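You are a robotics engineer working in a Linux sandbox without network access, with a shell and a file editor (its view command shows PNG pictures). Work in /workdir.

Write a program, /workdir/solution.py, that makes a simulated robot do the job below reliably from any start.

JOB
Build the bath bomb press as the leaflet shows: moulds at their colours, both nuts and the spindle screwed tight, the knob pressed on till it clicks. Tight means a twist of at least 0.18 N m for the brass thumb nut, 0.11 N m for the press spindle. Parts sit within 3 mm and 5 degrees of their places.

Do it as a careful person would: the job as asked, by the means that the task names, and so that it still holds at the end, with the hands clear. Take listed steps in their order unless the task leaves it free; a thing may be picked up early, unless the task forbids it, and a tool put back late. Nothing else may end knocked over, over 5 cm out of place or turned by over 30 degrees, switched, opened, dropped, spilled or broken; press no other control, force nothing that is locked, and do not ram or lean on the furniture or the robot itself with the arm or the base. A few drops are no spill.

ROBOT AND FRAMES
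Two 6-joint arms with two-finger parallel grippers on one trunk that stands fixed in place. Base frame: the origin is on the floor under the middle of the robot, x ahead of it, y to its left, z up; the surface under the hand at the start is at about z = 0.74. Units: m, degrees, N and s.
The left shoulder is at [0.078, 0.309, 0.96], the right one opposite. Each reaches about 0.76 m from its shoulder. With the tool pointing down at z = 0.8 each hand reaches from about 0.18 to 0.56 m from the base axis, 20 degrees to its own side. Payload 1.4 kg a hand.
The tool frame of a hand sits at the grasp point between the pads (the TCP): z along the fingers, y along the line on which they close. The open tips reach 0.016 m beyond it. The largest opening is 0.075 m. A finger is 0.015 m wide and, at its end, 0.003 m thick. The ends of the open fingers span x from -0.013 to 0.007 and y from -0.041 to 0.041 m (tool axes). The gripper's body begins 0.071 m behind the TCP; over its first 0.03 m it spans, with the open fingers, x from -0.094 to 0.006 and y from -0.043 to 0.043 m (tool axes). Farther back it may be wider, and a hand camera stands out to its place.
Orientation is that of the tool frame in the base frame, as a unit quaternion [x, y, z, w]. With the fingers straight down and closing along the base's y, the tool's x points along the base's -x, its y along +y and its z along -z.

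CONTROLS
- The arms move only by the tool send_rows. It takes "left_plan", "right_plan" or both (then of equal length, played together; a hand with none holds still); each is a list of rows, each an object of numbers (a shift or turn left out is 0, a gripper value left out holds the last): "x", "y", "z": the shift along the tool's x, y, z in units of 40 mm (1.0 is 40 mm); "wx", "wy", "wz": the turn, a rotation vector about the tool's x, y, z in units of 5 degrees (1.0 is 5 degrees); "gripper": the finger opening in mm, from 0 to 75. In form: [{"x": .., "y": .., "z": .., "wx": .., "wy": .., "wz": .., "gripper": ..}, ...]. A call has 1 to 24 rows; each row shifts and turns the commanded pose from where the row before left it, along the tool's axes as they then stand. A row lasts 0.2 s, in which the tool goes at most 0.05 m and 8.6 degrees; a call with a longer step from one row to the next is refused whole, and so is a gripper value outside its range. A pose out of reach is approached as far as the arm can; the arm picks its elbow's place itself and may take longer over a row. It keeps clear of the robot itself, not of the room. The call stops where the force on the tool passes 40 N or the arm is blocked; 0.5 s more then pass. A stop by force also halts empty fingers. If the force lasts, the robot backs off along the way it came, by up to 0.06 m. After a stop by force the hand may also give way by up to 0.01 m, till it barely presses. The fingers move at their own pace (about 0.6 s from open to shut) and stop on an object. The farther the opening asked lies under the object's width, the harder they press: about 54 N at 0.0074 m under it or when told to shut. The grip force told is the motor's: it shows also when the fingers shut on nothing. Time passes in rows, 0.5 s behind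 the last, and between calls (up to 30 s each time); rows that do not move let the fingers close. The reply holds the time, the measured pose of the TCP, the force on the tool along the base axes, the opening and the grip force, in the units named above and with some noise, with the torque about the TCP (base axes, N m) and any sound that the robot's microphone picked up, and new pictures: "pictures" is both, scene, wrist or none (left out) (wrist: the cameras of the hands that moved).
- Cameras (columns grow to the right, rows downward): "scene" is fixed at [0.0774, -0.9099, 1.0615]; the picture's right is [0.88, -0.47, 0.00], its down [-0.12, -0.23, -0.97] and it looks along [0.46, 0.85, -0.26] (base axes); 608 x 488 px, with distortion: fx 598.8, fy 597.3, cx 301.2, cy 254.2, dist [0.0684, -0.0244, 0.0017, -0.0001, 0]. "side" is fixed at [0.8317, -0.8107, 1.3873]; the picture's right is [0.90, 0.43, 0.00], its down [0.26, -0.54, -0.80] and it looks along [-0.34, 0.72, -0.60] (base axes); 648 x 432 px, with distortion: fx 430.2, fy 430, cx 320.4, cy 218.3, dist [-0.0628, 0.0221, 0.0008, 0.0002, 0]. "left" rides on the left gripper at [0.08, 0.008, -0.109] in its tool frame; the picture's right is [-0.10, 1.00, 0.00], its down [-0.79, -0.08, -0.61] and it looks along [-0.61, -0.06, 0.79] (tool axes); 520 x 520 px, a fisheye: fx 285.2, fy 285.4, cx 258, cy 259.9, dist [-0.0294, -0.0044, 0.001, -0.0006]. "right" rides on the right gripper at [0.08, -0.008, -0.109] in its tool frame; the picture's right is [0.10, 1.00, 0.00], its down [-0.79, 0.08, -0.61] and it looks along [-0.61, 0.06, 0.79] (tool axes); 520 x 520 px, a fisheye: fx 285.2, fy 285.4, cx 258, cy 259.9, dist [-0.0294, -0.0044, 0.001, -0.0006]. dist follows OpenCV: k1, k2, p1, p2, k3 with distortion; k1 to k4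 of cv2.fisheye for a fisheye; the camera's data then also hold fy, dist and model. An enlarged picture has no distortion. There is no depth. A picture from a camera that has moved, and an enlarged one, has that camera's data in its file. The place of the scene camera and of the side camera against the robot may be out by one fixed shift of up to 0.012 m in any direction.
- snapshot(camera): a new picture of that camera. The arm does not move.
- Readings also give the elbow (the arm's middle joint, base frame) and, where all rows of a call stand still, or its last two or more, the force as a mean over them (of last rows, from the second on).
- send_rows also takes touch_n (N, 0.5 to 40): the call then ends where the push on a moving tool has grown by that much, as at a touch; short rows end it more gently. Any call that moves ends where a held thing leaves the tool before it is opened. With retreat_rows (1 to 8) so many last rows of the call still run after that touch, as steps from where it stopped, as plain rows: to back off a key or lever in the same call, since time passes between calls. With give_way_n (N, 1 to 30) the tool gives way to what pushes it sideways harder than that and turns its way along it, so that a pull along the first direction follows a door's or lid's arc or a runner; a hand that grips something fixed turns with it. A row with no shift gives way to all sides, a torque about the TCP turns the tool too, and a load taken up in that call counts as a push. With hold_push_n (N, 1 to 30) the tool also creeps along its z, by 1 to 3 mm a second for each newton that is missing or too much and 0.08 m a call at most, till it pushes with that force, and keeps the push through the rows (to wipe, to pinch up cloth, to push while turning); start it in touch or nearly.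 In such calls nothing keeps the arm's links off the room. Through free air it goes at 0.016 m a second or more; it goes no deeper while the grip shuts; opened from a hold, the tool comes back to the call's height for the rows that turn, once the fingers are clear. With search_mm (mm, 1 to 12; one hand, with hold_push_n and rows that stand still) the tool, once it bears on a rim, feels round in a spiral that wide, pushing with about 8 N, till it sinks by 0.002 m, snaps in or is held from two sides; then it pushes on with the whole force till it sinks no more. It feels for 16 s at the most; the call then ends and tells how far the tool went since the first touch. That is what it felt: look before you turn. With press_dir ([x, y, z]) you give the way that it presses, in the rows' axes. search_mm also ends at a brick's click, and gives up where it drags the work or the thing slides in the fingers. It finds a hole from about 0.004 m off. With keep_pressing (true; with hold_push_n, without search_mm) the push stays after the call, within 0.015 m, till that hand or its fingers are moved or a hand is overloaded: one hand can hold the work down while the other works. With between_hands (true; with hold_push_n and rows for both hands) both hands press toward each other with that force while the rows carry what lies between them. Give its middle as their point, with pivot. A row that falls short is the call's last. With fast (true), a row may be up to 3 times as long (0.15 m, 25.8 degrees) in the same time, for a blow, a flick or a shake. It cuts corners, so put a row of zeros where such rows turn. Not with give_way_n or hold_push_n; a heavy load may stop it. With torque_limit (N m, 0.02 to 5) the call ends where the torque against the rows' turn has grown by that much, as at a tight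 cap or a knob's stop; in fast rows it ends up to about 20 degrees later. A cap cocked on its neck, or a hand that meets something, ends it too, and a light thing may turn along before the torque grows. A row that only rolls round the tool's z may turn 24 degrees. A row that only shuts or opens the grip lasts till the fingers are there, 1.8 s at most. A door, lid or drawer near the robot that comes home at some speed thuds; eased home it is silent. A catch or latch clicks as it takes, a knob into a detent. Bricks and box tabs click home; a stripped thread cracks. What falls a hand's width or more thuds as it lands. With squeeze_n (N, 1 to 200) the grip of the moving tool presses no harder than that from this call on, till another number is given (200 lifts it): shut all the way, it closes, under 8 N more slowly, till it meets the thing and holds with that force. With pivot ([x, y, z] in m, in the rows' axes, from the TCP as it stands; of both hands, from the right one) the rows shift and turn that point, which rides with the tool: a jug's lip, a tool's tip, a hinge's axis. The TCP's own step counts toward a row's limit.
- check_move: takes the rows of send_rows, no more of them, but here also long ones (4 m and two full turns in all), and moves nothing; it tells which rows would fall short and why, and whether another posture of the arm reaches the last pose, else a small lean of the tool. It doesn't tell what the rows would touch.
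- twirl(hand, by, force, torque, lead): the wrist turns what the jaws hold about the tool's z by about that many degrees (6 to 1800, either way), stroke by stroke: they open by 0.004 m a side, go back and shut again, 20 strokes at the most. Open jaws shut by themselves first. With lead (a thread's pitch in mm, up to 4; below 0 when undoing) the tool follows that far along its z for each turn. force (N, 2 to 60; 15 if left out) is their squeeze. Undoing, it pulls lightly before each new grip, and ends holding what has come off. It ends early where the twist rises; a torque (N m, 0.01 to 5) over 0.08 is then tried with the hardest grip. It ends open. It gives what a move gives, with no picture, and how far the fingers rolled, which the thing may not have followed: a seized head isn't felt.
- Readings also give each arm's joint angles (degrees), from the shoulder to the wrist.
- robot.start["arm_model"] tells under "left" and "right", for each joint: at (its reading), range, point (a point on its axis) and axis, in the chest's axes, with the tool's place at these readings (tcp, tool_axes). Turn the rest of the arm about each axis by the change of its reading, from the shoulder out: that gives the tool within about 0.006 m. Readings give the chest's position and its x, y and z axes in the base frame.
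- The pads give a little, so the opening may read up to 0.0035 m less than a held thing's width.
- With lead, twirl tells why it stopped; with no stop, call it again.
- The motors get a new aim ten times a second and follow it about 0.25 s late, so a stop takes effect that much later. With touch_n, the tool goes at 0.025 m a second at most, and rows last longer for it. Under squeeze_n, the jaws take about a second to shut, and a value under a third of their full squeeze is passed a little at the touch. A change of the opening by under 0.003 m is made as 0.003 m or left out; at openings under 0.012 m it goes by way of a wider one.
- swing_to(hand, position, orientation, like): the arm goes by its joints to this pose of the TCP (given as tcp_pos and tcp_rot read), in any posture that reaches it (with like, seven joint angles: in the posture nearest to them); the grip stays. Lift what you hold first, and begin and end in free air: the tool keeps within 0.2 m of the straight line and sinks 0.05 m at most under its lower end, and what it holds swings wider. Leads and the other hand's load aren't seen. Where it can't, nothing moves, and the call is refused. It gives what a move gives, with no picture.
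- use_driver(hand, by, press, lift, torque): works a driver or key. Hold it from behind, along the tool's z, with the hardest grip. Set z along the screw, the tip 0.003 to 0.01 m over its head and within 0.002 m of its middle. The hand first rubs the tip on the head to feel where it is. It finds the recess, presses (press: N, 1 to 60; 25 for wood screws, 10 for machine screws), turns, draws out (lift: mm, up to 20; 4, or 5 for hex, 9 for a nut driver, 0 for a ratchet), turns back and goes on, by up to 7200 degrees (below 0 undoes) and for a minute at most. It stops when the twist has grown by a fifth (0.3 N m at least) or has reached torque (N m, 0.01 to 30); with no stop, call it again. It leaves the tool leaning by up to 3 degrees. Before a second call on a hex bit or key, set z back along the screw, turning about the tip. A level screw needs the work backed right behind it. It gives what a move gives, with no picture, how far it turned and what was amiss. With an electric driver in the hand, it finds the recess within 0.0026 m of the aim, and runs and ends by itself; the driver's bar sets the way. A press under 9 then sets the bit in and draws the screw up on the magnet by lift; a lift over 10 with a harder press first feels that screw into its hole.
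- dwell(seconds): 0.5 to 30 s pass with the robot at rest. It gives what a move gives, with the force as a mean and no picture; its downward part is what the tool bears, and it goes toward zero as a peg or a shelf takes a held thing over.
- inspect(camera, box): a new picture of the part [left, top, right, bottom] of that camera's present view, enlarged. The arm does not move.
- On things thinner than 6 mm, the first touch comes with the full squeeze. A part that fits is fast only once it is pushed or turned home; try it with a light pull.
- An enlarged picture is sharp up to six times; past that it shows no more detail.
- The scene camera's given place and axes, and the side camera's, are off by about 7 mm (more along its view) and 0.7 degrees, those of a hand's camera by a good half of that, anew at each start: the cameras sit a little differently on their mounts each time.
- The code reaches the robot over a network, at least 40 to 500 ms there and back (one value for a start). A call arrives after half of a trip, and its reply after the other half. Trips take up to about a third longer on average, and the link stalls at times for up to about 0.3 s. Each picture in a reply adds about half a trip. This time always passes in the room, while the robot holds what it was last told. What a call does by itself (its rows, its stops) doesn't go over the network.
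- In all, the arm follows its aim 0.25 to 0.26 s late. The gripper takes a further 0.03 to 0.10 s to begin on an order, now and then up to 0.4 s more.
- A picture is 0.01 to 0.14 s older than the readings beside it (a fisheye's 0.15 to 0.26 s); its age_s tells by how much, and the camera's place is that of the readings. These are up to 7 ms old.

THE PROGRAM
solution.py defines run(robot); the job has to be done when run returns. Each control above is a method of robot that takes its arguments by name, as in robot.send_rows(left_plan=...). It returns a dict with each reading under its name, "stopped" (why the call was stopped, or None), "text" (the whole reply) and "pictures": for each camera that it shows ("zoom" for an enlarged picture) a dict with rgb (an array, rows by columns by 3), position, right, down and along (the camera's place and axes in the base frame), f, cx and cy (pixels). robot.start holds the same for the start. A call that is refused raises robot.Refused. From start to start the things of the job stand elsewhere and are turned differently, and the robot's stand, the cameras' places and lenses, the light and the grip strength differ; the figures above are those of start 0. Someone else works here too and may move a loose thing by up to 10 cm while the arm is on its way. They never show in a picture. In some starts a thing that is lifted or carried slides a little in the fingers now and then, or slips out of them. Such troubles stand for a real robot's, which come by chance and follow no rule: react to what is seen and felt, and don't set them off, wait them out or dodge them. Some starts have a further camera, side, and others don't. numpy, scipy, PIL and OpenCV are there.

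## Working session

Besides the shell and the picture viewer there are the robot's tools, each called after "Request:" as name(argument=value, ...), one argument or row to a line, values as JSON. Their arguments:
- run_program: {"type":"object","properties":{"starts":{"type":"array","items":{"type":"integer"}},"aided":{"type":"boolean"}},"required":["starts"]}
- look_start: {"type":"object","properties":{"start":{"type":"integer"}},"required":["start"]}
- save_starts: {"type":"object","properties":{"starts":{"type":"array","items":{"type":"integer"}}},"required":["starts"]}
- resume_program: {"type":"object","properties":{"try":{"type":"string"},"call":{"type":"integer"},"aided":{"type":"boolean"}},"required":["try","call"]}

Start 0 reads:
clock: 0.0
left_tcp_pos: [0.281, 0.4402, 0.9664]
left_tcp_rot: [-0.003, 1.0, 0.005, 0.002]
left_contact_force: [0.1, -0.1, 0.3]
left_ft_torque: [0.01, 0.0, 0.01]
left_grip_width: 0.0749
left_gripper_force: 0.0
left_joint angles: [-27.7, 5.7, 0.0, 101.6, 72.2, 90.5, -27.4]
left_elbow: [0.1009, 0.321, 1.223]
right_tcp_pos: [0.3248, -0.2244, 1.0018]
right_tcp_rot: [0.0, 1.0, 0.002, 0.0]
right_contact_force: [-0.6, 0.2, -0.1]
right_ft_torque: [-0.03, 0.03, -0.02]
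right_grip_width: 0.0749
right_gripper_force: 0.1
right_joint angles: [13.6, 10.2, 0.0, 88.6, 81.3, 89.8, 13.7]
right_elbow: [0.125, -0.284, 1.2201]
chest position: [0.0001, -0.0, 0.9598]
chest axes: [[1.0, 0.0, 0.0], [0.0, 1.0, 0.0], [0.0, 0.0, 1.0]]
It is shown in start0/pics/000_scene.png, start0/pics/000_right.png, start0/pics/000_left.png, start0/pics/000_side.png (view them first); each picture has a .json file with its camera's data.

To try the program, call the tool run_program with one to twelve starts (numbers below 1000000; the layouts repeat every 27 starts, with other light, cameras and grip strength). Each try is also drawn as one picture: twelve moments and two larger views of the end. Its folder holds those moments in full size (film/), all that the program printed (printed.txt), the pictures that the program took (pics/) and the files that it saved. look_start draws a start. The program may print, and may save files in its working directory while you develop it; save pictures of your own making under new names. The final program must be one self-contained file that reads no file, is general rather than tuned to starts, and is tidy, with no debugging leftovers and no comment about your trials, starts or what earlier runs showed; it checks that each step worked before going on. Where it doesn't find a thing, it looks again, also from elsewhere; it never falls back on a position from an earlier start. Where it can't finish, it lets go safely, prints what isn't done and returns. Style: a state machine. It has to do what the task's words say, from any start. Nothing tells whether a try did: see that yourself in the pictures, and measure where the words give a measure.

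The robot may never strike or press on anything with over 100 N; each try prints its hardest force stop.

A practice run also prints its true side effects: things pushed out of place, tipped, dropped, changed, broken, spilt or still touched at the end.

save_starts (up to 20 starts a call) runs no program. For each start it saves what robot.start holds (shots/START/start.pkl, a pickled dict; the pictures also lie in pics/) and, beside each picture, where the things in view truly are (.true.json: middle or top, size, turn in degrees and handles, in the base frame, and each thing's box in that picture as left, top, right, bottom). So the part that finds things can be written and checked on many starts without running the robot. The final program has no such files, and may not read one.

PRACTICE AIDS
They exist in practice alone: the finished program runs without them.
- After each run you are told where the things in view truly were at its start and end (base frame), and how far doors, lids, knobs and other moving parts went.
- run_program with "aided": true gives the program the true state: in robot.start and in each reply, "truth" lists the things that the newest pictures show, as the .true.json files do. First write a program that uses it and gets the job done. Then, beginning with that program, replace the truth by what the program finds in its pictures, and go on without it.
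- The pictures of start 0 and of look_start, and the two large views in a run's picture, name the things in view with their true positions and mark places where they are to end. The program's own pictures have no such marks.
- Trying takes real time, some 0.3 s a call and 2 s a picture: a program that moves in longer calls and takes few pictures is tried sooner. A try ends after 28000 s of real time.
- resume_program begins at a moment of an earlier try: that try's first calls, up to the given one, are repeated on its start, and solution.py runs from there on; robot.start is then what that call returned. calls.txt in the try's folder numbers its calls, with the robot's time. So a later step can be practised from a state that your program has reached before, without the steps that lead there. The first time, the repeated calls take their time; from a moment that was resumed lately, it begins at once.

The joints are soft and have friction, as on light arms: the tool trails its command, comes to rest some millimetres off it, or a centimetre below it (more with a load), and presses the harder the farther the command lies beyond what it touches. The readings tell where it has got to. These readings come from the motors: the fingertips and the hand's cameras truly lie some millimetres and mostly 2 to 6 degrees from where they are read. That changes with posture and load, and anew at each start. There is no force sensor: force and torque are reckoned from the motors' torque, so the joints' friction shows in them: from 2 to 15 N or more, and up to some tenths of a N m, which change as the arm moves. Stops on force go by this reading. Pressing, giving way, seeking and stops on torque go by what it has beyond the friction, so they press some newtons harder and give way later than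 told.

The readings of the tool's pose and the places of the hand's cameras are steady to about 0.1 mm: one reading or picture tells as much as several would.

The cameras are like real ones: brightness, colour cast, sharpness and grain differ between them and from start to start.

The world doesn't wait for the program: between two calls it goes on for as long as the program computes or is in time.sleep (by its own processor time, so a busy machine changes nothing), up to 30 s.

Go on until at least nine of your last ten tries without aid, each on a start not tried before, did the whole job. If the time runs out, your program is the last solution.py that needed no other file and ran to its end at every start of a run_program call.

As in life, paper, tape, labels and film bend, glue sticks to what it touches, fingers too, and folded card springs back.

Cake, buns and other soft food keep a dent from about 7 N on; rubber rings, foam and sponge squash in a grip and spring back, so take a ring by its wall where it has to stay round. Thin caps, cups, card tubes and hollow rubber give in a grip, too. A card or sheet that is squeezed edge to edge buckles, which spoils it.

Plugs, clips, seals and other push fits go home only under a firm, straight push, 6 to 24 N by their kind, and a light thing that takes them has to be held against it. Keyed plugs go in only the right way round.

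```bash
cd /workdir; ls -laR . | head -60; cat start0/pics/*.json; nproc; free -g; python3 -V
```

```text
.:
total 16
drwxr-xr-x  4 agent agent 4096 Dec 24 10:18 .
drwxr-xr-x 22 root  root  4096 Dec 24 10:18 ..
drwxr-xr-x  2 agent agent 4096 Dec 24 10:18 pics
drwxr-xr-x  3 agent agent 4096 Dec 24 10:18 start0

./pics:
total 8
drwxr-xr-x 2 agent agent 4096 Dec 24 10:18 .
drwxr-xr-x 4 agent agent 4096 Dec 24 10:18 ..

./start0:
total 12
drwxr-xr-x 3 agent agent 4096 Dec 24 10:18 .
drwxr-xr-x 4 agent agent 4096 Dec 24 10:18 ..
drwxr-xr-x 2 agent agent 4096 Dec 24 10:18 pics

./start0/pics:
total 1576
drwxr-xr-x 2 agent agent   4096 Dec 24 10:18 .
drwxr-xr-x 3 agent agent   4096 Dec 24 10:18 ..
-rw-r--r-- 1 agent agent    272 Jan  1  1970 000_left.json
-rw-r--r-- 1 agent agent 358030 Jan  1  1970 000_left.png
-rw-r--r-- 1 agent agent    274 Jan  1  1970 000_right.json
-rw-r--r-- 1 agent agent 386104 Jan  1  1970 000_right.png
-rw-r--r-- 1 agent agent    276 Jan  1  1970 000_scene.json
-rw-r--r-- 1 agent agent 448566 Jan  1  1970 000_scene.png
-rw-r--r-- 1 agent agent    276 Jan  1  1970 000_side.json
-rw-r--r-- 1 agent agent 388128 Jan  1  1970 000_side.png
{"position": [0.1995, 0.446, 1.0757], "right": [0.0928, 0.9956, 0.0108], "down": [0.7853, -0.08, 0.6139], "along": [0.612, -0.0485, -0.7893], "f": 285.2, "cx": 258.0, "cy": 259.9, "fy": 285.4, "dist": [-0.0294, -0.0044, 0.001, -0.0006], "model": "fisheye", "age_s": 0.227}{"position": [0.2451, -0.2319, 1.111], "right": [-0.0966, 0.9953, 0.0033], "down": [0.7873, 0.0743, 0.6121], "along": [0.609, 0.0617, -0.7908], "f": 285.2, "cx": 258.0, "cy": 259.9, "fy": 285.4, "dist": [-0.0294, -0.0044, 0.001, -0.0006], "model": "fisheye", "age_s": 0.178}{"position": [0.0774, -0.9099, 1.0615], "right": [0.8821, -0.4711, 0.0], "down": [-0.1219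, -0.2283, -0.9659], "along": [0.455, 0.852, -0.2589], "f": 598.8, "cx": 301.2, "cy": 254.2, "fy": 597.3, "dist": [0.0684, -0.0244, 0.0017, -0.0001, 0], "model": "radial", "age_s": 0.103}{"position": [0.8317, -0.8107, 1.3873], "right": [0.9037, 0.4282, 0.0], "down": [0.2566, -0.5414, -0.8007], "along": [-0.3429, 0.7235, -0.5991], "f": 430.2, "cx": 320.4, "cy": 218.3, "fy": 430.0, "dist": [-0.0628, 0.0221, 0.0008, 0.0002, 0], "model": "radial", "age_s": 0.111}2
               total        used        free      shared  buff/cache   available
Mem:               3           0           3           0           0           3
Swap:              0           0           0
Python 3.13.15
```

View /workdir/start0/pics/000_scene.png

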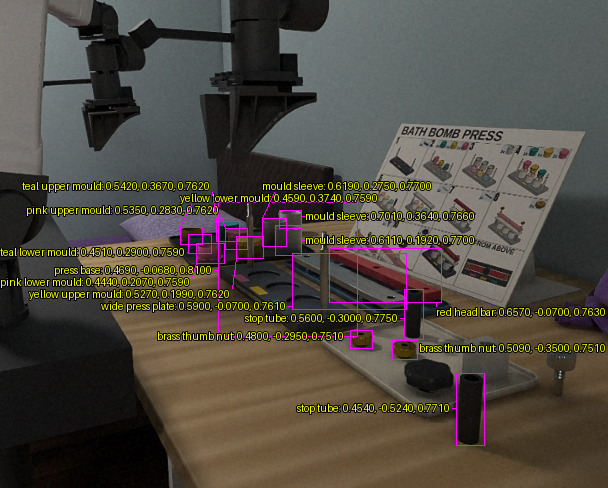

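View /workdir/start0/pics/000_right.png

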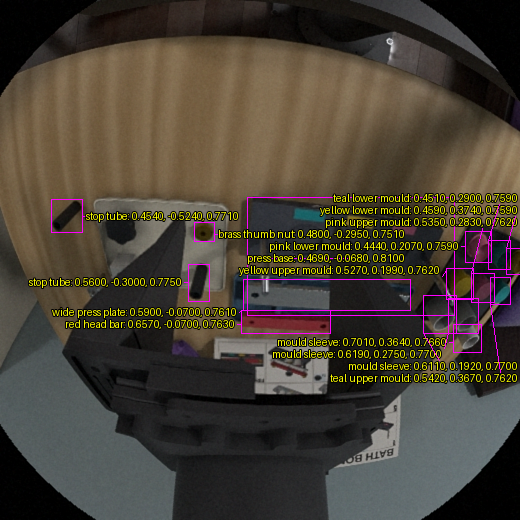

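View /workdir/start0/pics/000_left.png

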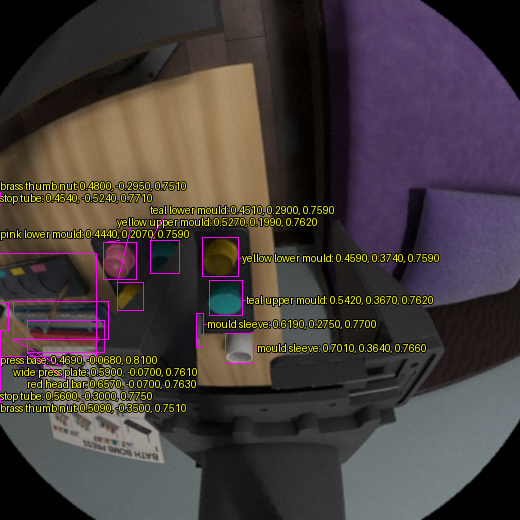

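View /workdir/start0/pics/000_side.png

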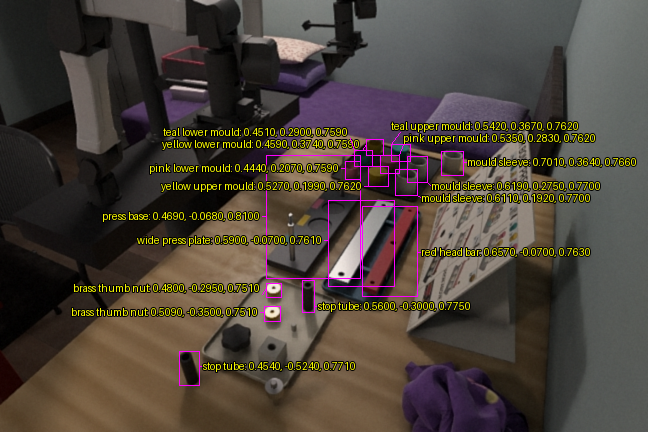

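Request:
save_starts(
  starts=[0,1,2,3,4,5,6,7,8,9,10,11,12,13,14,15,16,17,18,19],
)

```text
shots/0: start.pkl, pics/000_scene.true.json, pics/000_right.true.json, pics/000_left.true.json, pics/000_side.true.json
shots/1: start.pkl, pics/000_scene.true.json, pics/000_right.true.json, pics/000_left.true.json, pics/000_side.true.json
shots/2: start.pkl, pics/000_scene.true.json, pics/000_right.true.json, pics/000_left.true.json, pics/000_side.true.json
shots/3: start.pkl, pics/000_scene.true.json, pics/000_right.true.json, pics/000_left.true.json, pics/000_side.true.json
shots/4: start.pkl, pics/000_scene.true.json, pics/000_right.true.json, pics/000_left.true.json, pics/000_side.true.json
shots/5: start.pkl, pics/000_scene.true.json, pics/000_right.true.json, pics/000_left.true.json, pics/000_side.true.json
shots/6: start.pkl, pics/000_scene.true.json, pics/000_right.true.json, pics/000_left.true.json, pics/000_side.true.json
shots/7: start.pkl, pics/000_scene.true.json, pics/000_right.true.json, pics/000_left.true.json, pics/000_side.true.json
shots/8: start.pkl, pics/000_scene.true.json, pics/000_right.true.json, pics/000_left.true.json, pics/000_side.true.json
shots/9: start.pkl, pics/000_scene.true.json, pics/000_right.true.json, pics/000_left.true.json, pics/000_side.true.json
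shots/10: start.pkl, pics/000_scene.true.json, pics/000_right.true.json, pics/000_left.true.json, pics/000_side.true.json
shots/11: start.pkl, pics/000_scene.true.json, pics/000_right.true.json, pics/000_left.true.json, pics/000_side.true.json
shots/12: start.pkl, pics/000_scene.true.json, pics/000_right.true.json, pics/000_left.true.json, pics/000_side.true.json
shots/13: start.pkl, pics/000_scene.true.json, pics/000_right.true.json, pics/000_left.true.json, pics/000_side.true.json
shots/14: start.pkl, pics/000_scene.true.json, pics/000_right.true.json, pics/000_left.true.json, pics/000_side.true.json
shots/15: start.pkl, pics/000_scene.true.json, pics/000_right.true.json, pics/000_left.true.json, pics/000_side.true.json
shots/16: start.pkl, pics/000_scene.true.json, pics/000_right.true.json, pics/000_left.true.json, pics/000_side.true.json
shots/17: start.pkl, pics/000_scene.true.json, pics/000_right.true.json, pics/000_left.true.json, pics/000_side.true.json
shots/18: start.pkl, pics/000_scene.true.json, pics/000_right.true.json, pics/000_left.true.json, pics/000_side.true.json
shots/19: start.pkl, pics/000_scene.true.json, pics/000_right.true.json, pics/000_left.true.json, pics/000_side.true.json
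```

Request:
save_starts(
  starts=[20,21,22,23,24,25,26],
)

```text
shots/20: start.pkl, pics/000_scene.true.json, pics/000_right.true.json, pics/000_left.true.json, pics/000_side.true.json
shots/21: start.pkl, pics/000_scene.true.json, pics/000_right.true.json, pics/000_left.true.json, pics/000_side.true.json
shots/22: start.pkl, pics/000_scene.true.json, pics/000_right.true.json, pics/000_left.true.json, pics/000_side.true.json
shots/23: start.pkl, pics/000_scene.true.json, pics/000_right.true.json, pics/000_left.true.json, pics/000_side.true.json
shots/24: start.pkl, pics/000_scene.true.json, pics/000_right.true.json, pics/000_left.true.json, pics/000_side.true.json
shots/25: start.pkl, pics/000_scene.true.json, pics/000_right.true.json, pics/000_left.true.json, pics/000_side.true.json
shots/26: start.pkl, pics/000_scene.true.json, pics/000_right.true.json, pics/000_left.true.json, pics/000_side.true.json
```

```bash
cd /workdir; ls shots/0 shots/0/pics; cat shots/0/pics/000_side.true.json; python3 -c "
import pickle
d=pickle.load(open('shots/0/start.pkl','rb'))
for k,v in d.items():
    if k=='pictures':
        for c,p in v.items(): print(c,{a:(b.shape if hasattr(b,'shape') else b) for a,b in p.items()})
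    else: print(k,':',v)
"; pip list 2>/dev/null
```

```text
shots/0:
pics
start.pkl

shots/0/pics:
000_left.json
000_left.png
000_left.true.json
000_right.json
000_right.png
000_right.true.json
000_scene.json
000_scene.png
000_scene.true.json
000_side.json
000_side.png
000_side.true.json
{"time_s": 0.0, "things": [{"name": "press base", "centre": [0.469, -0.068, 0.81], "size": [0.32, 0.096, 0.139], "yaw": -90.0, "tilt": 0, "foot_top_z": [0.74, 0.879], "box": [266, 155, 360, 278]}, {"name": "pink lower mould", "centre": [0.444, 0.207, 0.759], "size": [0.054, 0.054, 0.03], "yaw": -95.0, "tilt": 0, "foot_top_z": [0.744, 0.774], "box": [345, 161, 360, 179]}, {"name": "mould sleeve", "centre": [0.701, 0.364, 0.766], "size": [0.055, 0.055, 0.052], "yaw": 21.0, "tilt": 0, "foot_top_z": [0.74, 0.792], "box": [441, 151, 463, 175]}, {"name": "pink upper mould", "centre": [0.535, 0.283, 0.762], "size": [0.054, 0.054, 0.036], "yaw": -95.0, "tilt": 0, "foot_top_z": [0.744, 0.78], "box": [380, 155, 399, 173]}, {"name": "yellow lower mould", "centre": [0.459, 0.374, 0.759], "size": [0.054, 0.054, 0.03], "yaw": -95.0, "tilt": 0, "foot_top_z": [0.744, 0.774], "box": [366, 139, 383, 155]}, {"name": "mould sleeve", "centre": [0.619, 0.275, 0.77], "size": [0.055, 0.055, 0.052], "yaw": -95.0, "tilt": 0, "foot_top_z": [0.744, 0.796], "box": [407, 156, 427, 182]}, {"name": "yellow upper mould", "centre": [0.527, 0.199, 0.762], "size": [0.054, 0.054, 0.036], "yaw": -95.0, "tilt": 0, "foot_top_z": [0.744, 0.78], "box": [368, 166, 388, 186]}, {"name": "teal lower mould", "centre": [0.451, 0.29, 0.759], "size": [0.054, 0.054, 0.03], "yaw": -95.0, "tilt": 0, "foot_top_z": [0.744, 0.774], "box": [354, 150, 372, 166]}, {"name": "mould sleeve", "centre": [0.611, 0.192, 0.77], "size": [0.055, 0.055,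 0.052], "yaw": -95.0, "tilt": 0, "foot_top_z": [0.744, 0.796], "box": [395, 169, 417, 195]}, {"name": "teal upper mould", "centre": [0.542, 0.367, 0.762], "size": [0.054, 0.054, 0.036], "yaw": -95.0, "tilt": 0, "foot_top_z": [0.744, 0.78], "box": [391, 144, 410, 161]}, {"name": "wide press plate", "centre": [0.59, -0.07, 0.761], "size": [0.31, 0.044, 0.01], "yaw": -90.0, "tilt": 0, "foot_top_z": [0.756, 0.766], "box": [328, 200, 394, 286]}, {"name": "red head bar", "centre": [0.657, -0.07, 0.763], "size": [0.31, 0.03, 0.014], "yaw": -90.0, "tilt": 0, "foot_top_z": [0.756, 0.77], "box": [362, 206, 417, 296]}, {"name": "stop tube", "centre": [0.56, -0.3, 0.775], "size": [0.022, 0.021, 0.063], "yaw": -90.0, "tilt": 0, "foot_top_z": [0.744, 0.807], "box": [302, 280, 314, 312]}, {"name": "stop tube", "centre": [0.454, -0.524, 0.771], "size": [0.022, 0.021, 0.063], "yaw": 98.0, "tilt": 0, "foot_top_z": [0.74, 0.803], "box": [179, 351, 199, 385]}, {"name": "brass thumb nut", "centre": [0.48, -0.295, 0.751], "size": [0.03, 0.03, 0.015], "yaw": -90.0, "tilt": 0, "foot_top_z": [0.744, 0.759], "box": [266, 283, 281, 297]}, {"name": "brass thumb nut", "centre": [0.509, -0.35, 0.751], "size": [0.03, 0.03, 0.015], "yaw": -150.0, "tilt": 0, "foot_top_z": [0.744, 0.759], "box": [264, 306, 280, 321]}]}stopped : None
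text : clock: 0.0
left_tcp_pos: [0.281, 0.4402, 0.9664]
left_tcp_rot: [-0.003, 1.0, 0.005, 0.002]
left_contact_force: [0.1, -0.1, 0.3]
left_ft_torque: [0.01, 0.0, 0.01]
left_grip_width: 0.0749
left_gripper_force: 0.0
left_joint angles: [-27.7, 5.7, 0.0, 101.6, 72.2, 90.5, -27.4]
left_elbow: [0.1009, 0.321, 1.223]
right_tcp_pos: [0.3248, -0.2244, 1.0018]
right_tcp_rot: [0.0, 1.0, 0.002, 0.0]
right_contact_force: [-0.6, 0.2, -0.1]
right_ft_torque: [-0.03, 0.03, -0.02]
right_grip_width: 0.0749
right_gripper_force: 0.1
right_joint angles: [13.6, 10.2, 0.0, 88.6, 81.3, 89.8, 13.7]
right_elbow: [0.125, -0.284, 1.2201]
chest position: [0.0001, -0.0, 0.9598]
chest axes: [[1.0, 0.0, 0.0], [0.0, 1.0, 0.0], [0.0, 0.0, 1.0]]
clock : 0.0
left_tcp_pos : [0.281, 0.4402, 0.9664]
left_tcp_rot : [-0.003, 1.0, 0.005, 0.002]
left_contact_force : [0.1, -0.1, 0.3]
left_ft_torque : [0.01, 0.0, 0.01]
left_grip_width : 0.0749
left_gripper_force : 0.0
left_joint angles : [-27.7, 5.7, 0.0, 101.6, 72.2, 90.5, -27.4]
left_elbow : [0.1009, 0.321, 1.223]
right_tcp_pos : [0.3248, -0.2244, 1.0018]
right_tcp_rot : [0.0, 1.0, 0.002, 0.0]
right_contact_force : [-0.6, 0.2, -0.1]
right_ft_torque : [-0.03, 0.03, -0.02]
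right_grip_width : 0.0749
right_gripper_force : 0.1
right_joint angles : [13.6, 10.2, 0.0, 88.6, 81.3, 89.8, 13.7]
right_elbow : [0.125, -0.284, 1.2201]
chest position : [0.0001, -0.0, 0.9598]
chest axes : [[1.0, 0.0, 0.0], [0.0, 1.0, 0.0], [0.0, 0.0, 1.0]]
scene {'position': (3,), 'right': (3,), 'down': (3,), 'along': (3,), 'f': 598.8, 'cx': 301.2, 'cy': 254.2, 'fy': 597.3, 'dist': (5,), 'model': 'radial', 'age_s': 0.103, 'rgb': (488, 608, 3)}
right {'position': (3,), 'right': (3,), 'down': (3,), 'along': (3,), 'f': 285.2, 'cx': 258.0, 'cy': 259.9, 'fy': 285.4, 'dist': (4,), 'model': 'fisheye', 'age_s': 0.178, 'rgb': (520, 520, 3)}
left {'position': (3,), 'right': (3,), 'down': (3,), 'along': (3,), 'f': 285.2, 'cx': 258.0, 'cy': 259.9, 'fy': 285.4, 'dist': (4,), 'model': 'fisheye', 'age_s': 0.227, 'rgb': (520, 520, 3)}
side {'position': (3,), 'right': (3,), 'down': (3,), 'along': (3,), 'f': 430.2, 'cx': 320.4, 'cy': 218.3, 'fy': 430.0, 'dist': (5,), 'model': 'radial', 'age_s': 0.111, 'rgb': (432, 648, 3)}
arm_model : {'left': {'at': [-27.67, 5.72, 0.0, 101.62, 72.25, 90.46, -27.42], 'range': [[-148.0, 173.0], [-88.0, 118.0], [0.0, 0.0], [2.0, 175.0], [-88.0, 88.0], [2.0, 178.0], [-118.0, 118.0]], 'point': [[0.06, 0.3, -0.0409], [0.0777, 0.3093, 0.0], [0.0777, 0.3093, 0.0], [0.101, 0.3215, 0.2627], [0.324, 0.4384, 0.2469], [0.3594, 0.457, 0.1732], [0.3245, 0.439, 0.1376]], 'axis': [[0.0, 0.0, -1.0], [-0.4645, 0.8856, 0.0], [0.0, 0.0, 0.0], [-0.4645, 0.8856, 0.0], [-0.4645, 0.8856, 0.0], [0.8856, 0.4644, 0.0072], [-0.0026, -0.0104, 0.9999]], 'slides': [False, False, False, False, False, False, False], 'tcp': [0.2809, 0.4402, 0.0065], 'tool_axes': [[-1.0, -0.0045, -0.0027], [-0.0046, 0.9999, 0.0104], [0.0026, 0.0104, -0.9999]]}, 'right': {'at': [13.65, 10.15, 0.0, 88.58, 81.27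, 89.81, 13.7], 'range': [[-148.0, 173.0], [-88.0, 118.0], [0.0, 0.0], [2.0, 175.0], [-88.0, 88.0], [2.0, 178.0], [-118.0, 118.0]], 'point': [[0.06, -0.3, -0.0409], [0.0794, -0.2953, 0.0], [0.0794, -0.2953, 0.0], [0.1246, -0.2843, 0.2599], [0.3688, -0.225, 0.282], [0.4072, -0.2157, 0.208], [0.3688, -0.2249, 0.1727]], 'axis': [[0.0, 0.0, 1.0], [-0.236, 0.9718, 0.0], [0.0, 0.0, 0.0], [-0.236, 0.9718, 0.0], [-0.236, 0.9718, 0.0], [-0.9718, -0.236, 0.0001], [-0.0009, 0.0031, -1.0]], 'slides': [False, False, False, False, False, False, False], 'tcp': [0.3247, -0.2245, 0.0417], 'tool_axes': [[-1.0, 0.0008, 0.0009], [0.0008, 1.0, 0.0031], [-0.0009, 0.0031, -1.0]]}}
```

```bash
cd /workdir; mkdir -p v; python3 -c "
import pickle,json,glob
import numpy as np, cv2
for s in range(27):
    d=pickle.load(open(f'shots/{s}/start.pkl','rb'))
    things={}
    for f in glob.glob(f'shots/{s}/pics/*.true.json'):
        for t in json.load(open(f))['things']:
            things[(t['name'],tuple(t['centre']))]=t
    print('==',s,list(d['pictures']),d['left_tcp_pos'],d['right_tcp_pos'],d['chest position'],d['pictures']['scene']['position'], d['pictures']['side']['position'] if 'side' in d['pictures'] else None)
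    if s<6:
      for k in sorted(things):
        t=things[k]; print('   ',t['name'],t['centre'],t['size'],t['yaw'],t['tilt'],t['foot_top_z'])
"; python3 -c "
import cv2,scipy,numpy;print(cv2.__version__,scipy.__version__,numpy.__version__)"; python3 -c "import matplotlib"; python3 -c "import mujoco"
```

```text
== 0 ['scene', 'right', 'left', 'side'] [0.281, 0.4402, 0.9664] [0.3248, -0.2244, 1.0018] [0.0001, -0.0, 0.9598] [ 0.0774 -0.9099  1.0615] [ 0.8317 -0.8107  1.3873]
    brass thumb nut [0.48, -0.295, 0.751] [0.03, 0.03, 0.015] -90.0 0 [0.744, 0.759]
    brass thumb nut [0.509, -0.35, 0.751] [0.03, 0.03, 0.015] -150.0 0 [0.744, 0.759]
    mould sleeve [0.611, 0.192, 0.77] [0.055, 0.055, 0.052] -95.0 0 [0.744, 0.796]
    mould sleeve [0.619, 0.275, 0.77] [0.055, 0.055, 0.052] -95.0 0 [0.744, 0.796]
    mould sleeve [0.701, 0.364, 0.766] [0.055, 0.055, 0.052] 21.0 0 [0.74, 0.792]
    pink lower mould [0.444, 0.207, 0.759] [0.054, 0.054, 0.03] -95.0 0 [0.744, 0.774]
    pink upper mould [0.535, 0.283, 0.762] [0.054, 0.054, 0.036] -95.0 0 [0.744, 0.78]
    press base [0.469, -0.068, 0.81] [0.32, 0.096, 0.139] -90.0 0 [0.74, 0.879]
    red head bar [0.657, -0.07, 0.763] [0.31, 0.03, 0.014] -90.0 0 [0.756, 0.77]
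    stop tube [0.454, -0.524, 0.771] [0.022, 0.021, 0.063] 98.0 0 [0.74, 0.803]
    stop tube [0.56, -0.3, 0.775] [0.022, 0.021, 0.063] -90.0 0 [0.744, 0.807]
    teal lower mould [0.451, 0.29, 0.759] [0.054, 0.054, 0.03] -95.0 0 [0.744, 0.774]
    teal upper mould [0.542, 0.367, 0.762] [0.054, 0.054, 0.036] -95.0 0 [0.744, 0.78]
    wide press plate [0.59, -0.07, 0.761] [0.31, 0.044, 0.01] -90.0 0 [0.756, 0.766]
    yellow lower mould [0.459, 0.374, 0.759] [0.054, 0.054, 0.03] -95.0 0 [0.744, 0.774]
    yellow upper mould [0.527, 0.199, 0.762] [0.054, 0.054, 0.036] -95.0 0 [0.744, 0.78]
== 1 ['scene', 'right', 'left', 'side'] [0.2952, 0.4075, 0.9621] [0.2949, -0.2631, 0.9645] [0.0001, -0.0, 0.96] [ 0.0223 -1.3339  1.2053] [ 0.1198 -0.8224  1.9951]
    brass thumb nut [0.48, -0.405, 0.751] [0.03, 0.03, 0.015] -90.0 0 [0.744, 0.759]
    brass thumb nut [0.48, -0.345, 0.751] [0.03, 0.03, 0.015] -90.0 0 [0.744, 0.759]
    mould sleeve [0.608, 0.205, 0.77] [0.055, 0.055, 0.052] -89.0 0 [0.744, 0.796]
    mould sleeve [0.61, 0.121, 0.77] [0.055, 0.055, 0.052] -89.0 0 [0.744, 0.796]
    mould sleeve [0.704, 0.197, 0.766] [0.055, 0.055, 0.052] 93.0 0 [0.74, 0.792]
    pink lower mould [0.442, 0.117, 0.759] [0.054, 0.054, 0.03] -89.0 0 [0.744, 0.774]
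    pink upper mould [0.524, 0.203, 0.762] [0.054, 0.054, 0.036] -89.0 0 [0.744, 0.78]
    press base [0.475, -0.128, 0.81] [0.32, 0.096, 0.139] -96.0 0 [0.74, 0.879]
    red head bar [0.696, -0.164, 0.755] [0.31, 0.03, 0.014] -90.0 90 [0.74, 0.77]
    stop tube [0.56, -0.35, 0.775] [0.022, 0.021, 0.063] -90.0 0 [0.744, 0.807]
    stop tube [0.618, -0.425, 0.771] [0.022, 0.021, 0.063] -163.0 0 [0.74, 0.803]
    teal lower mould [0.44, 0.201, 0.759] [0.054, 0.054, 0.03] -89.0 0 [0.744, 0.774]
    teal upper mould [0.509, 0.356, 0.758] [0.054, 0.054, 0.036] -11.0 0 [0.74, 0.776]
    wide press plate [0.59, -0.12, 0.761] [0.31, 0.044, 0.01] -90.0 0 [0.756, 0.766]
    yellow lower mould [0.438, 0.285, 0.759] [0.054, 0.054, 0.03] -89.0 0 [0.744, 0.774]
    yellow upper mould [0.526, 0.119, 0.762] [0.054, 0.054, 0.036] -89.0 0 [0.744, 0.78]
== 2 ['scene', 'right', 'left', 'side'] [0.2809, 0.4399, 0.9626] [0.3376, -0.2038, 0.9644] [0.0001, 0.0, 0.9598] [ 0.1375 -0.9502  1.1587] [0.287  0.6167 1.6342]
    brass thumb nut [0.458, -0.383, 0.751] [0.03, 0.03, 0.015] 104.0 0 [0.744, 0.759]
    brass thumb nut [0.48, -0.295, 0.751] [0.03, 0.03, 0.015] -90.0 0 [0.744, 0.759]
    mould sleeve [0.629, 0.166, 0.77] [0.055, 0.055, 0.052] -90.0 0 [0.744, 0.796]
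    mould sleeve [0.629, 0.25, 0.77] [0.055, 0.055, 0.052] -90.0 0 [0.744, 0.796]
    mould sleeve [0.698, 0.4, 0.766] [0.055, 0.055, 0.052] -130.0 0 [0.74, 0.792]
    pink lower mould [0.461, 0.166, 0.759] [0.054, 0.054, 0.03] -90.0 0 [0.744, 0.774]
    pink upper mould [0.545, 0.25, 0.762] [0.054, 0.054, 0.036] -90.0 0 [0.744, 0.78]
    press base [0.49, -0.07, 0.81] [0.32, 0.096, 0.139] -90.0 0 [0.74, 0.879]
    red head bar [0.668, -0.147, 0.762] [0.31, 0.03, 0.014] -86.0 4 [0.744, 0.781]
    stop tube [0.557, -0.492, 0.771] [0.022, 0.021, 0.063] 79.0 0 [0.74, 0.803]
    stop tube [0.56, -0.3, 0.775] [0.022, 0.021, 0.063] -90.0 0 [0.744, 0.807]
    teal lower mould [0.461, 0.25, 0.759] [0.054, 0.054, 0.03] -90.0 0 [0.744, 0.774]
    teal upper mould [0.545, 0.334, 0.762] [0.054, 0.054, 0.036] -90.0 0 [0.744, 0.78]
    wide press plate [0.59, -0.07, 0.761] [0.31, 0.044, 0.01] -90.0 0 [0.756, 0.766]
    yellow lower mould [0.461, 0.334, 0.759] [0.054, 0.054, 0.03] -90.0 0 [0.744, 0.774]
    yellow upper mould [0.545, 0.166, 0.762] [0.054, 0.054, 0.036] -90.0 0 [0.744, 0.78]
== 3 ['scene', 'right', 'left', 'side'] [0.2824, 0.4375, 0.9633] [0.286, -0.1722, 1.0222] [0.0001, 0.0001, 0.96] [ 0.1054 -0.9177  1.1303] [ 0.1523 -1.4395  1.8811]
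    brass thumb nut [0.453, -0.412, 0.751] [0.03, 0.03, 0.015] 19.0 0 [0.744, 0.759]
    brass thumb nut [0.48, -0.295, 0.751] [0.03, 0.03, 0.015] -90.0 0 [0.744, 0.759]
    mould sleeve [0.629, 0.166, 0.77] [0.055, 0.055, 0.052] -90.0 0 [0.744, 0.796]
    mould sleeve [0.629, 0.25, 0.77] [0.055, 0.055, 0.052] -90.0 0 [0.744, 0.796]
    mould sleeve [0.704, 0.303, 0.766] [0.055, 0.055, 0.052] 1.0 0 [0.74, 0.792]
    pink lower mould [0.461, 0.166, 0.759] [0.054, 0.054, 0.03] -90.0 0 [0.744, 0.774]
    pink upper mould [0.545, 0.25, 0.762] [0.054, 0.054, 0.036] -90.0 0 [0.744, 0.78]
    press base [0.471, -0.08, 0.81] [0.32, 0.096, 0.139] -83.0 0 [0.74, 0.879]
    red head bar [0.657, -0.07, 0.763] [0.31, 0.03, 0.014] -90.0 0 [0.756, 0.77]
    stop tube [0.56, -0.3, 0.775] [0.022, 0.021, 0.063] -90.0 0 [0.744, 0.807]
    stop tube [0.591, -0.41, 0.775] [0.022, 0.021, 0.063] -155.0 0 [0.744, 0.807]
    teal lower mould [0.461, 0.25, 0.759] [0.054, 0.054, 0.03] -90.0 0 [0.744, 0.774]
    teal upper mould [0.549, 0.416, 0.758] [0.054, 0.054, 0.036] 121.0 0 [0.74, 0.776]
    wide press plate [0.59, -0.07, 0.761] [0.31, 0.044, 0.01] -90.0 0 [0.756, 0.766]
    yellow lower mould [0.461, 0.334, 0.759] [0.054, 0.054, 0.03] -90.0 0 [0.744, 0.774]
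    yellow upper mould [0.545, 0.166, 0.762] [0.054, 0.054, 0.036] -90.0 0 [0.744, 0.78]
== 4 ['scene', 'right', 'left', 'side'] [0.2772, 0.44, 1.0187] [0.3403, -0.1992, 0.9641] [0.0001, -0.0, 0.9599] [-0.0091 -1.227   1.1952] [ 0.7127 -0.6225  1.661 ]
    brass thumb nut [0.48, -0.355, 0.751] [0.03, 0.03, 0.015] -90.0 0 [0.744, 0.759]
    brass thumb nut [0.48, -0.295, 0.751] [0.03, 0.03, 0.015] -90.0 0 [0.744, 0.759]
    mould sleeve [0.573, 0.419, 0.766] [0.055, 0.055, 0.052] 158.0 0 [0.74, 0.792]
    mould sleeve [0.629, 0.166, 0.77] [0.055, 0.055, 0.052] -90.0 0 [0.744, 0.796]
    mould sleeve [0.635, 0.276, 0.77] [0.055, 0.055, 0.052] 54.0 0 [0.744, 0.796]
    pink lower mould [0.461, 0.166, 0.759] [0.054, 0.054, 0.03] -90.0 0 [0.744, 0.774]
    pink upper mould [0.53, 0.237, 0.762] [0.054, 0.054, 0.036] 2.0 0 [0.744, 0.78]
    press base [0.49, -0.07, 0.81] [0.32, 0.096, 0.139] -90.0 0 [0.74, 0.879]
    red head bar [0.657, -0.07, 0.763] [0.31, 0.03, 0.014] -90.0 0 [0.756, 0.77]
    stop tube [0.56, -0.36, 0.775] [0.022, 0.021, 0.063] -90.0 0 [0.744, 0.807]
    stop tube [0.56, -0.3, 0.775] [0.022, 0.021, 0.063] -90.0 0 [0.744, 0.807]
    teal lower mould [0.461, 0.25, 0.759] [0.054, 0.054, 0.03] -90.0 0 [0.744, 0.774]
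    teal upper mould [0.545, 0.334, 0.762] [0.054, 0.054, 0.036] -90.0 0 [0.744, 0.78]
    wide press plate [0.59, -0.07, 0.761] [0.31, 0.044, 0.01] -90.0 0 [0.756, 0.766]
    yellow lower mould [0.461, 0.334, 0.759] [0.054, 0.054, 0.03] -90.0 0 [0.744, 0.774]
    yellow upper mould [0.545, 0.166, 0.762] [0.054, 0.054, 0.036] -90.0 0 [0.744, 0.78]
== 5 ['scene', 'right', 'left', 'side'] [0.3013, 0.3992, 0.9635] [0.3254, -0.2231, 0.9644] [0.0001, 0.0, 0.9602] [ 0.0909 -0.9892  1.0735] [ 0.7353 -1.0575  1.8094]
    brass thumb nut [0.48, -0.395, 0.751] [0.03, 0.03, 0.015] -90.0 0 [0.744, 0.759]
    brass thumb nut [0.517, -0.443, 0.751] [0.03, 0.03, 0.015] -59.0 0 [0.744, 0.759]
    mould sleeve [0.629, 0.066, 0.77] [0.055, 0.055, 0.052] -90.0 0 [0.744, 0.796]
    mould sleeve [0.629, 0.15, 0.77] [0.055, 0.055, 0.052] -90.0 0 [0.744, 0.796]
    mould sleeve [0.629, 0.234, 0.77] [0.055, 0.055, 0.052] -90.0 0 [0.744, 0.796]
    pink lower mould [0.461, 0.066, 0.759] [0.054, 0.054, 0.03] -90.0 0 [0.744, 0.774]
    pink upper mould [0.545, 0.15, 0.762] [0.054, 0.054, 0.036] -90.0 0 [0.744, 0.78]
    press base [0.481, -0.161, 0.81] [0.32, 0.096, 0.139] -92.0 0 [0.74, 0.879]
    red head bar [0.657, -0.17, 0.763] [0.31, 0.03, 0.014] -90.0 0 [0.756, 0.77]
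    stop tube [0.479, -0.609, 0.771] [0.022, 0.021, 0.063] 85.0 0 [0.74, 0.803]
    stop tube [0.56, -0.4, 0.775] [0.022, 0.021, 0.063] -90.0 0 [0.744, 0.807]
    teal lower mould [0.461, 0.15, 0.759] [0.054, 0.054, 0.03] -90.0 0 [0.744, 0.774]
    teal upper mould [0.532, 0.316, 0.758] [0.054, 0.054, 0.036] 152.0 0 [0.74, 0.776]
    wide press plate [0.59, -0.17, 0.761] [0.31, 0.044, 0.01] -90.0 0 [0.756, 0.766]
    yellow lower mould [0.461, 0.234, 0.759] [0.054, 0.054, 0.03] -90.0 0 [0.744, 0.774]
    yellow upper mould [0.545, 0.066, 0.762] [0.054, 0.054, 0.036] -90.0 0 [0.744, 0.78]
== 6 ['scene', 'right', 'left', 'side'] [0.2682, 0.455, 0.9632] [0.2913, -0.1617, 1.0298] [-0.0001, -0.0, 0.96] [ 0.0492 -0.8613  1.1403] [0.2555 0.5504 1.7279]
== 7 ['scene', 'right', 'left', 'side'] [0.2668, 0.4545, 0.9644] [0.3098, -0.1257, 1.0047] [0.0001, 0.0001, 0.96] [ 0.223  -0.9264  1.1747] [0.327  0.7792 1.4773]
== 8 ['scene', 'right', 'left', 'side'] [0.2772, 0.4412, 0.962] [0.2436, -0.4825, 0.9632] [-0.0, -0.0001, 0.96] [0.4401 0.8918 1.2424] [-0.0113 -1.26    2.1219]
== 9 ['scene', 'right', 'left', 'side'] [0.2798, 0.4387, 1.0213] [0.2998, -0.1445, 1.0107] [-0.0001, 0.0001, 0.96] [ 0.126  -0.931   1.1216] [ 0.8507 -0.7377  1.4799]
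== 10 ['scene', 'right', 'left', 'side'] [0.2915, 0.4134, 0.9979] [0.3394, -0.2012, 0.9642] [-0.0001, -0.0, 0.9599] [ 0.2519 -1.031   1.124 ] [ 0.6401 -0.7144  1.671 ]
== 11 ['scene', 'right', 'left', 'side'] [0.2885, 0.4187, 0.9612] [0.3049, -0.2497, 1.0279] [0.0001, 0.0002, 0.9602] [ 0.1164 -1.0083  1.0835] [0.2554 0.4825 1.6848]
== 12 ['scene', 'right', 'left', 'side'] [0.2824, 0.4369, 0.9637] [0.3458, -0.1901, 0.9641] [-0.0001, -0.0, 0.96] [ 0.3808 -0.9601  1.301 ] [0.4604 0.746  1.5398]
== 13 ['scene', 'right', 'left', 'side'] [0.2843, 0.4331, 0.9619] [0.236, -0.492, 1.0035] [-0.0, -0.0001, 0.9602] [ 0.8246 -0.8482  1.2985] [0.1241 0.4568 1.6578]
== 14 ['scene', 'right', 'left', 'side'] [0.2787, 0.4385, 1.0114] [0.245, -0.4897, 1.012] [0.0001, 0.0, 0.9601] [-0.2846 -1.5879  1.2714] [ 0.5237 -0.8598  1.5066]
== 15 ['scene', 'right', 'left', 'side'] [0.2904, 0.4192, 0.9851] [0.362, -0.2584, 0.9642] [0.0001, -0.0001, 0.9602] [ 0.0774 -0.9794  1.0938] [0.059  0.2939 1.7207]
== 16 ['scene', 'right', 'left', 'side'] [0.2827, 0.4322, 1.018] [0.2372, -0.4938, 0.9636] [-0.0001, -0.0001, 0.96] [-0.1885  1.0313  1.2675] [ 0.1152 -0.9102  1.8226]
== 17 ['scene', 'right', 'left', 'side'] [0.2796, 0.4383, 0.9635] [0.3419, -0.1958, 0.964] [-0.0001, 0.0, 0.96] [-0.023  -1.1611  1.2329] [ 0.6523 -0.7437  1.4899]
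== 18 ['scene', 'right', 'left', 'side'] [0.2802, 0.4411, 0.9639] [0.2431, -0.4879, 0.9627] [-0.0001, -0.0, 0.9597] [ 0.7272 -0.9931  1.2434] [ 0.0722 -0.7861  2.0006]
== 19 ['scene', 'right', 'left', 'side'] [0.2924, 0.416, 0.9626] [0.2209, -0.505, 0.9907] [0.0002, 0.0001, 0.96] [ 0.2701 -0.9742  1.2354] [-0.0114 -1.3659  1.9577]
== 20 ['scene', 'right', 'left', 'side'] [0.2772, 0.4387, 0.9624] [0.2433, -0.4839, 1.0054] [-0.0, 0.0002, 0.9601] [ 0.2189 -0.9472  1.1385] [ 0.6278 -0.995   1.823 ]
== 21 ['scene', 'right', 'left', 'side'] [0.2809, 0.4344, 0.9625] [0.3446, -0.1923, 0.9641] [0.0, -0.0001, 0.9601] [-0.0129 -0.8469  1.0819] [0.2988 0.6083 1.6183]
== 22 ['scene', 'right', 'left', 'side'] [0.3024, 0.3902, 0.9611] [0.305, -0.2495, 0.9955] [0.0, 0.0001, 0.9601] [-0.1129 -1.2321  1.3418] [ 0.6519 -0.9542  1.4022]
== 23 ['scene', 'right', 'left', 'side'] [0.2812, 0.4327, 0.9621] [0.2997, -0.1451, 1.0065] [-0.0, 0.0002, 0.96] [ 0.3407 -0.9903  1.1122] [ 0.8713 -0.712   1.5154]
== 24 ['scene', 'right', 'left', 'side'] [0.28, 0.4351, 0.9628] [0.3623, -0.2242, 0.9649] [-0.0, -0.0002, 0.9601] [ 0.1571 -0.9433  1.1557] [-0.2671 -0.9102  2.2354]
== 25 ['scene', 'right', 'left', 'side'] [0.2986, 0.396, 0.9627] [0.316, -0.2365, 0.9657] [-0.0002, 0.0, 0.9599] [ 0.3047 -1.0547  1.1976] [ 0.6975 -0.9177  1.9738]
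== 26 ['scene', 'right', 'left', 'side'] [0.2791, 0.4403, 0.9624] [0.2423, -0.4857, 1.0169] [-0.0001, 0.0, 0.9599] [ 0.206  -0.978   1.1164] [-0.0282 -1.1162  2.195 ]
4.12.0 1.16.1 2.3.5Traceback (most recent call last):
  File "<string>", line 1, in <module>
    import matplotlib
ModuleNotFoundError: No module named 'matplotlib'
```

```bash
cd /workdir; cat > solution.py <<'EOF'
def run(robot):
    r=robot.inspect(camera="scene", box=[370,115,590,315])
    print(r["text"])
    r=robot.inspect(camera="scene", box=[380,120,490,220])
    r=robot.inspect(camera="scene", box=[470,120,590,220])
    r=robot.inspect(camera="scene", box=[370,190,480,290])
    r=robot.inspect(camera="scene", box=[450,200,560,310])
    r=robot.inspect(camera="scene", box=[310,290,590,460])
    r=robot.inspect(camera="scene", box=[170,190,330,290])
    r=robot.inspect(camera="side", box=[170,260,340,410])
    r=robot.inspect(camera="side", box=[260,180,430,310])
    r=robot.inspect(camera="side", box=[335,125,475,205])
    print({k:v for k,v in r["pictures"]["zoom"].items() if k!="rgb"}, r["pictures"]["zoom"]["rgb"].shape)
EOF
```

```text
(no output)
```

Request:
run_program(
  starts=[0],
  aided=true,
)

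```text
start 0: the program ran to its end; ended at 4 s after 10 calls; force stops 0; side effects: none; picture: runs/003_start0/film.png
truly, at the start (base frame, m): press base middle [0.469, -0.068, 0.81], turned -90.0 degrees; pink lower mould middle [0.444, 0.207, 0.759], turned -95.0 degrees; mould sleeve middle [0.701, 0.364, 0.766], turned 21.0 degrees; pink upper mould middle [0.535, 0.283, 0.762], turned -95.0 degrees; yellow lower mould middle [0.459, 0.374, 0.759], turned -95.0 degrees; mould sleeve middle [0.619, 0.275, 0.77], turned -95.0 degrees; yellow upper mould middle [0.527, 0.199, 0.762], turned -95.0 degrees; teal lower mould middle [0.451, 0.29, 0.759], turned -95.0 degrees; mould sleeve middle [0.611, 0.192, 0.77], turned -95.0 degrees; teal upper mould middle [0.542, 0.367, 0.762], turned -95.0 degrees; wide press plate middle [0.59, -0.07, 0.761], turned -90.0 degrees; red head bar middle [0.657, -0.07, 0.763], turned -90.0 degrees; stop tube middle [0.56, -0.3, 0.775], turned -90.0 degrees; stop tube middle [0.454, -0.524, 0.771], turned 98.0 degrees; brass thumb nut middle [0.48, -0.295, 0.751], turned -90.0 degrees; brass thumb nut middle [0.509, -0.35, 0.751], turned -150.0 degrees
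truly, at the end (base frame, m): press base middle [0.469, -0.068, 0.81], turned -90.0 degrees; pink lower mould middle [0.444, 0.207, 0.759], turned -95.0 degrees; mould sleeve middle [0.701, 0.364, 0.766], turned 21.0 degrees; pink upper mould middle [0.535, 0.283, 0.762], turned -95.0 degrees; yellow lower mould middle [0.459, 0.374, 0.759], turned -95.0 degrees; mould sleeve middle [0.619, 0.275, 0.77], turned -95.0 degrees; yellow upper mould middle [0.527, 0.199, 0.762], turned -95.0 degrees; teal lower mould middle [0.451, 0.29, 0.759], turned -95.0 degrees; mould sleeve middle [0.611, 0.192, 0.77], turned -95.0 degrees; teal upper mould middle [0.542, 0.367, 0.762], turned -95.0 degrees; wide press plate middle [0.59, -0.07, 0.761], turned -90.0 degrees; red head bar middle [0.657, -0.07, 0.763], turned -90.0 degrees; stop tube middle [0.56, -0.3, 0.775], turned -90.0 degrees; stop tube middle [0.454, -0.524, 0.771], turned 98.0 degrees; brass thumb nut middle [0.48, -0.295, 0.751], turned -90.0 degrees; brass thumb nut middle [0.509, -0.35, 0.751], turned -150.0 degrees
2.43 times; it has an f, cx and cy of its own
{'position': array([ 0.8317, -0.8107,  1.3873]), 'right': array([0.9037, 0.4282, 0.    ]), 'down': array([ 0.2566, -0.5414, -0.8007]), 'along': array([-0.3429,  0.7235, -0.5991]), 'f': 1967.2, 'cx': -66.7, 'cy': 464.2, 'age_s': 0.105} (436, 648, 3)
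```

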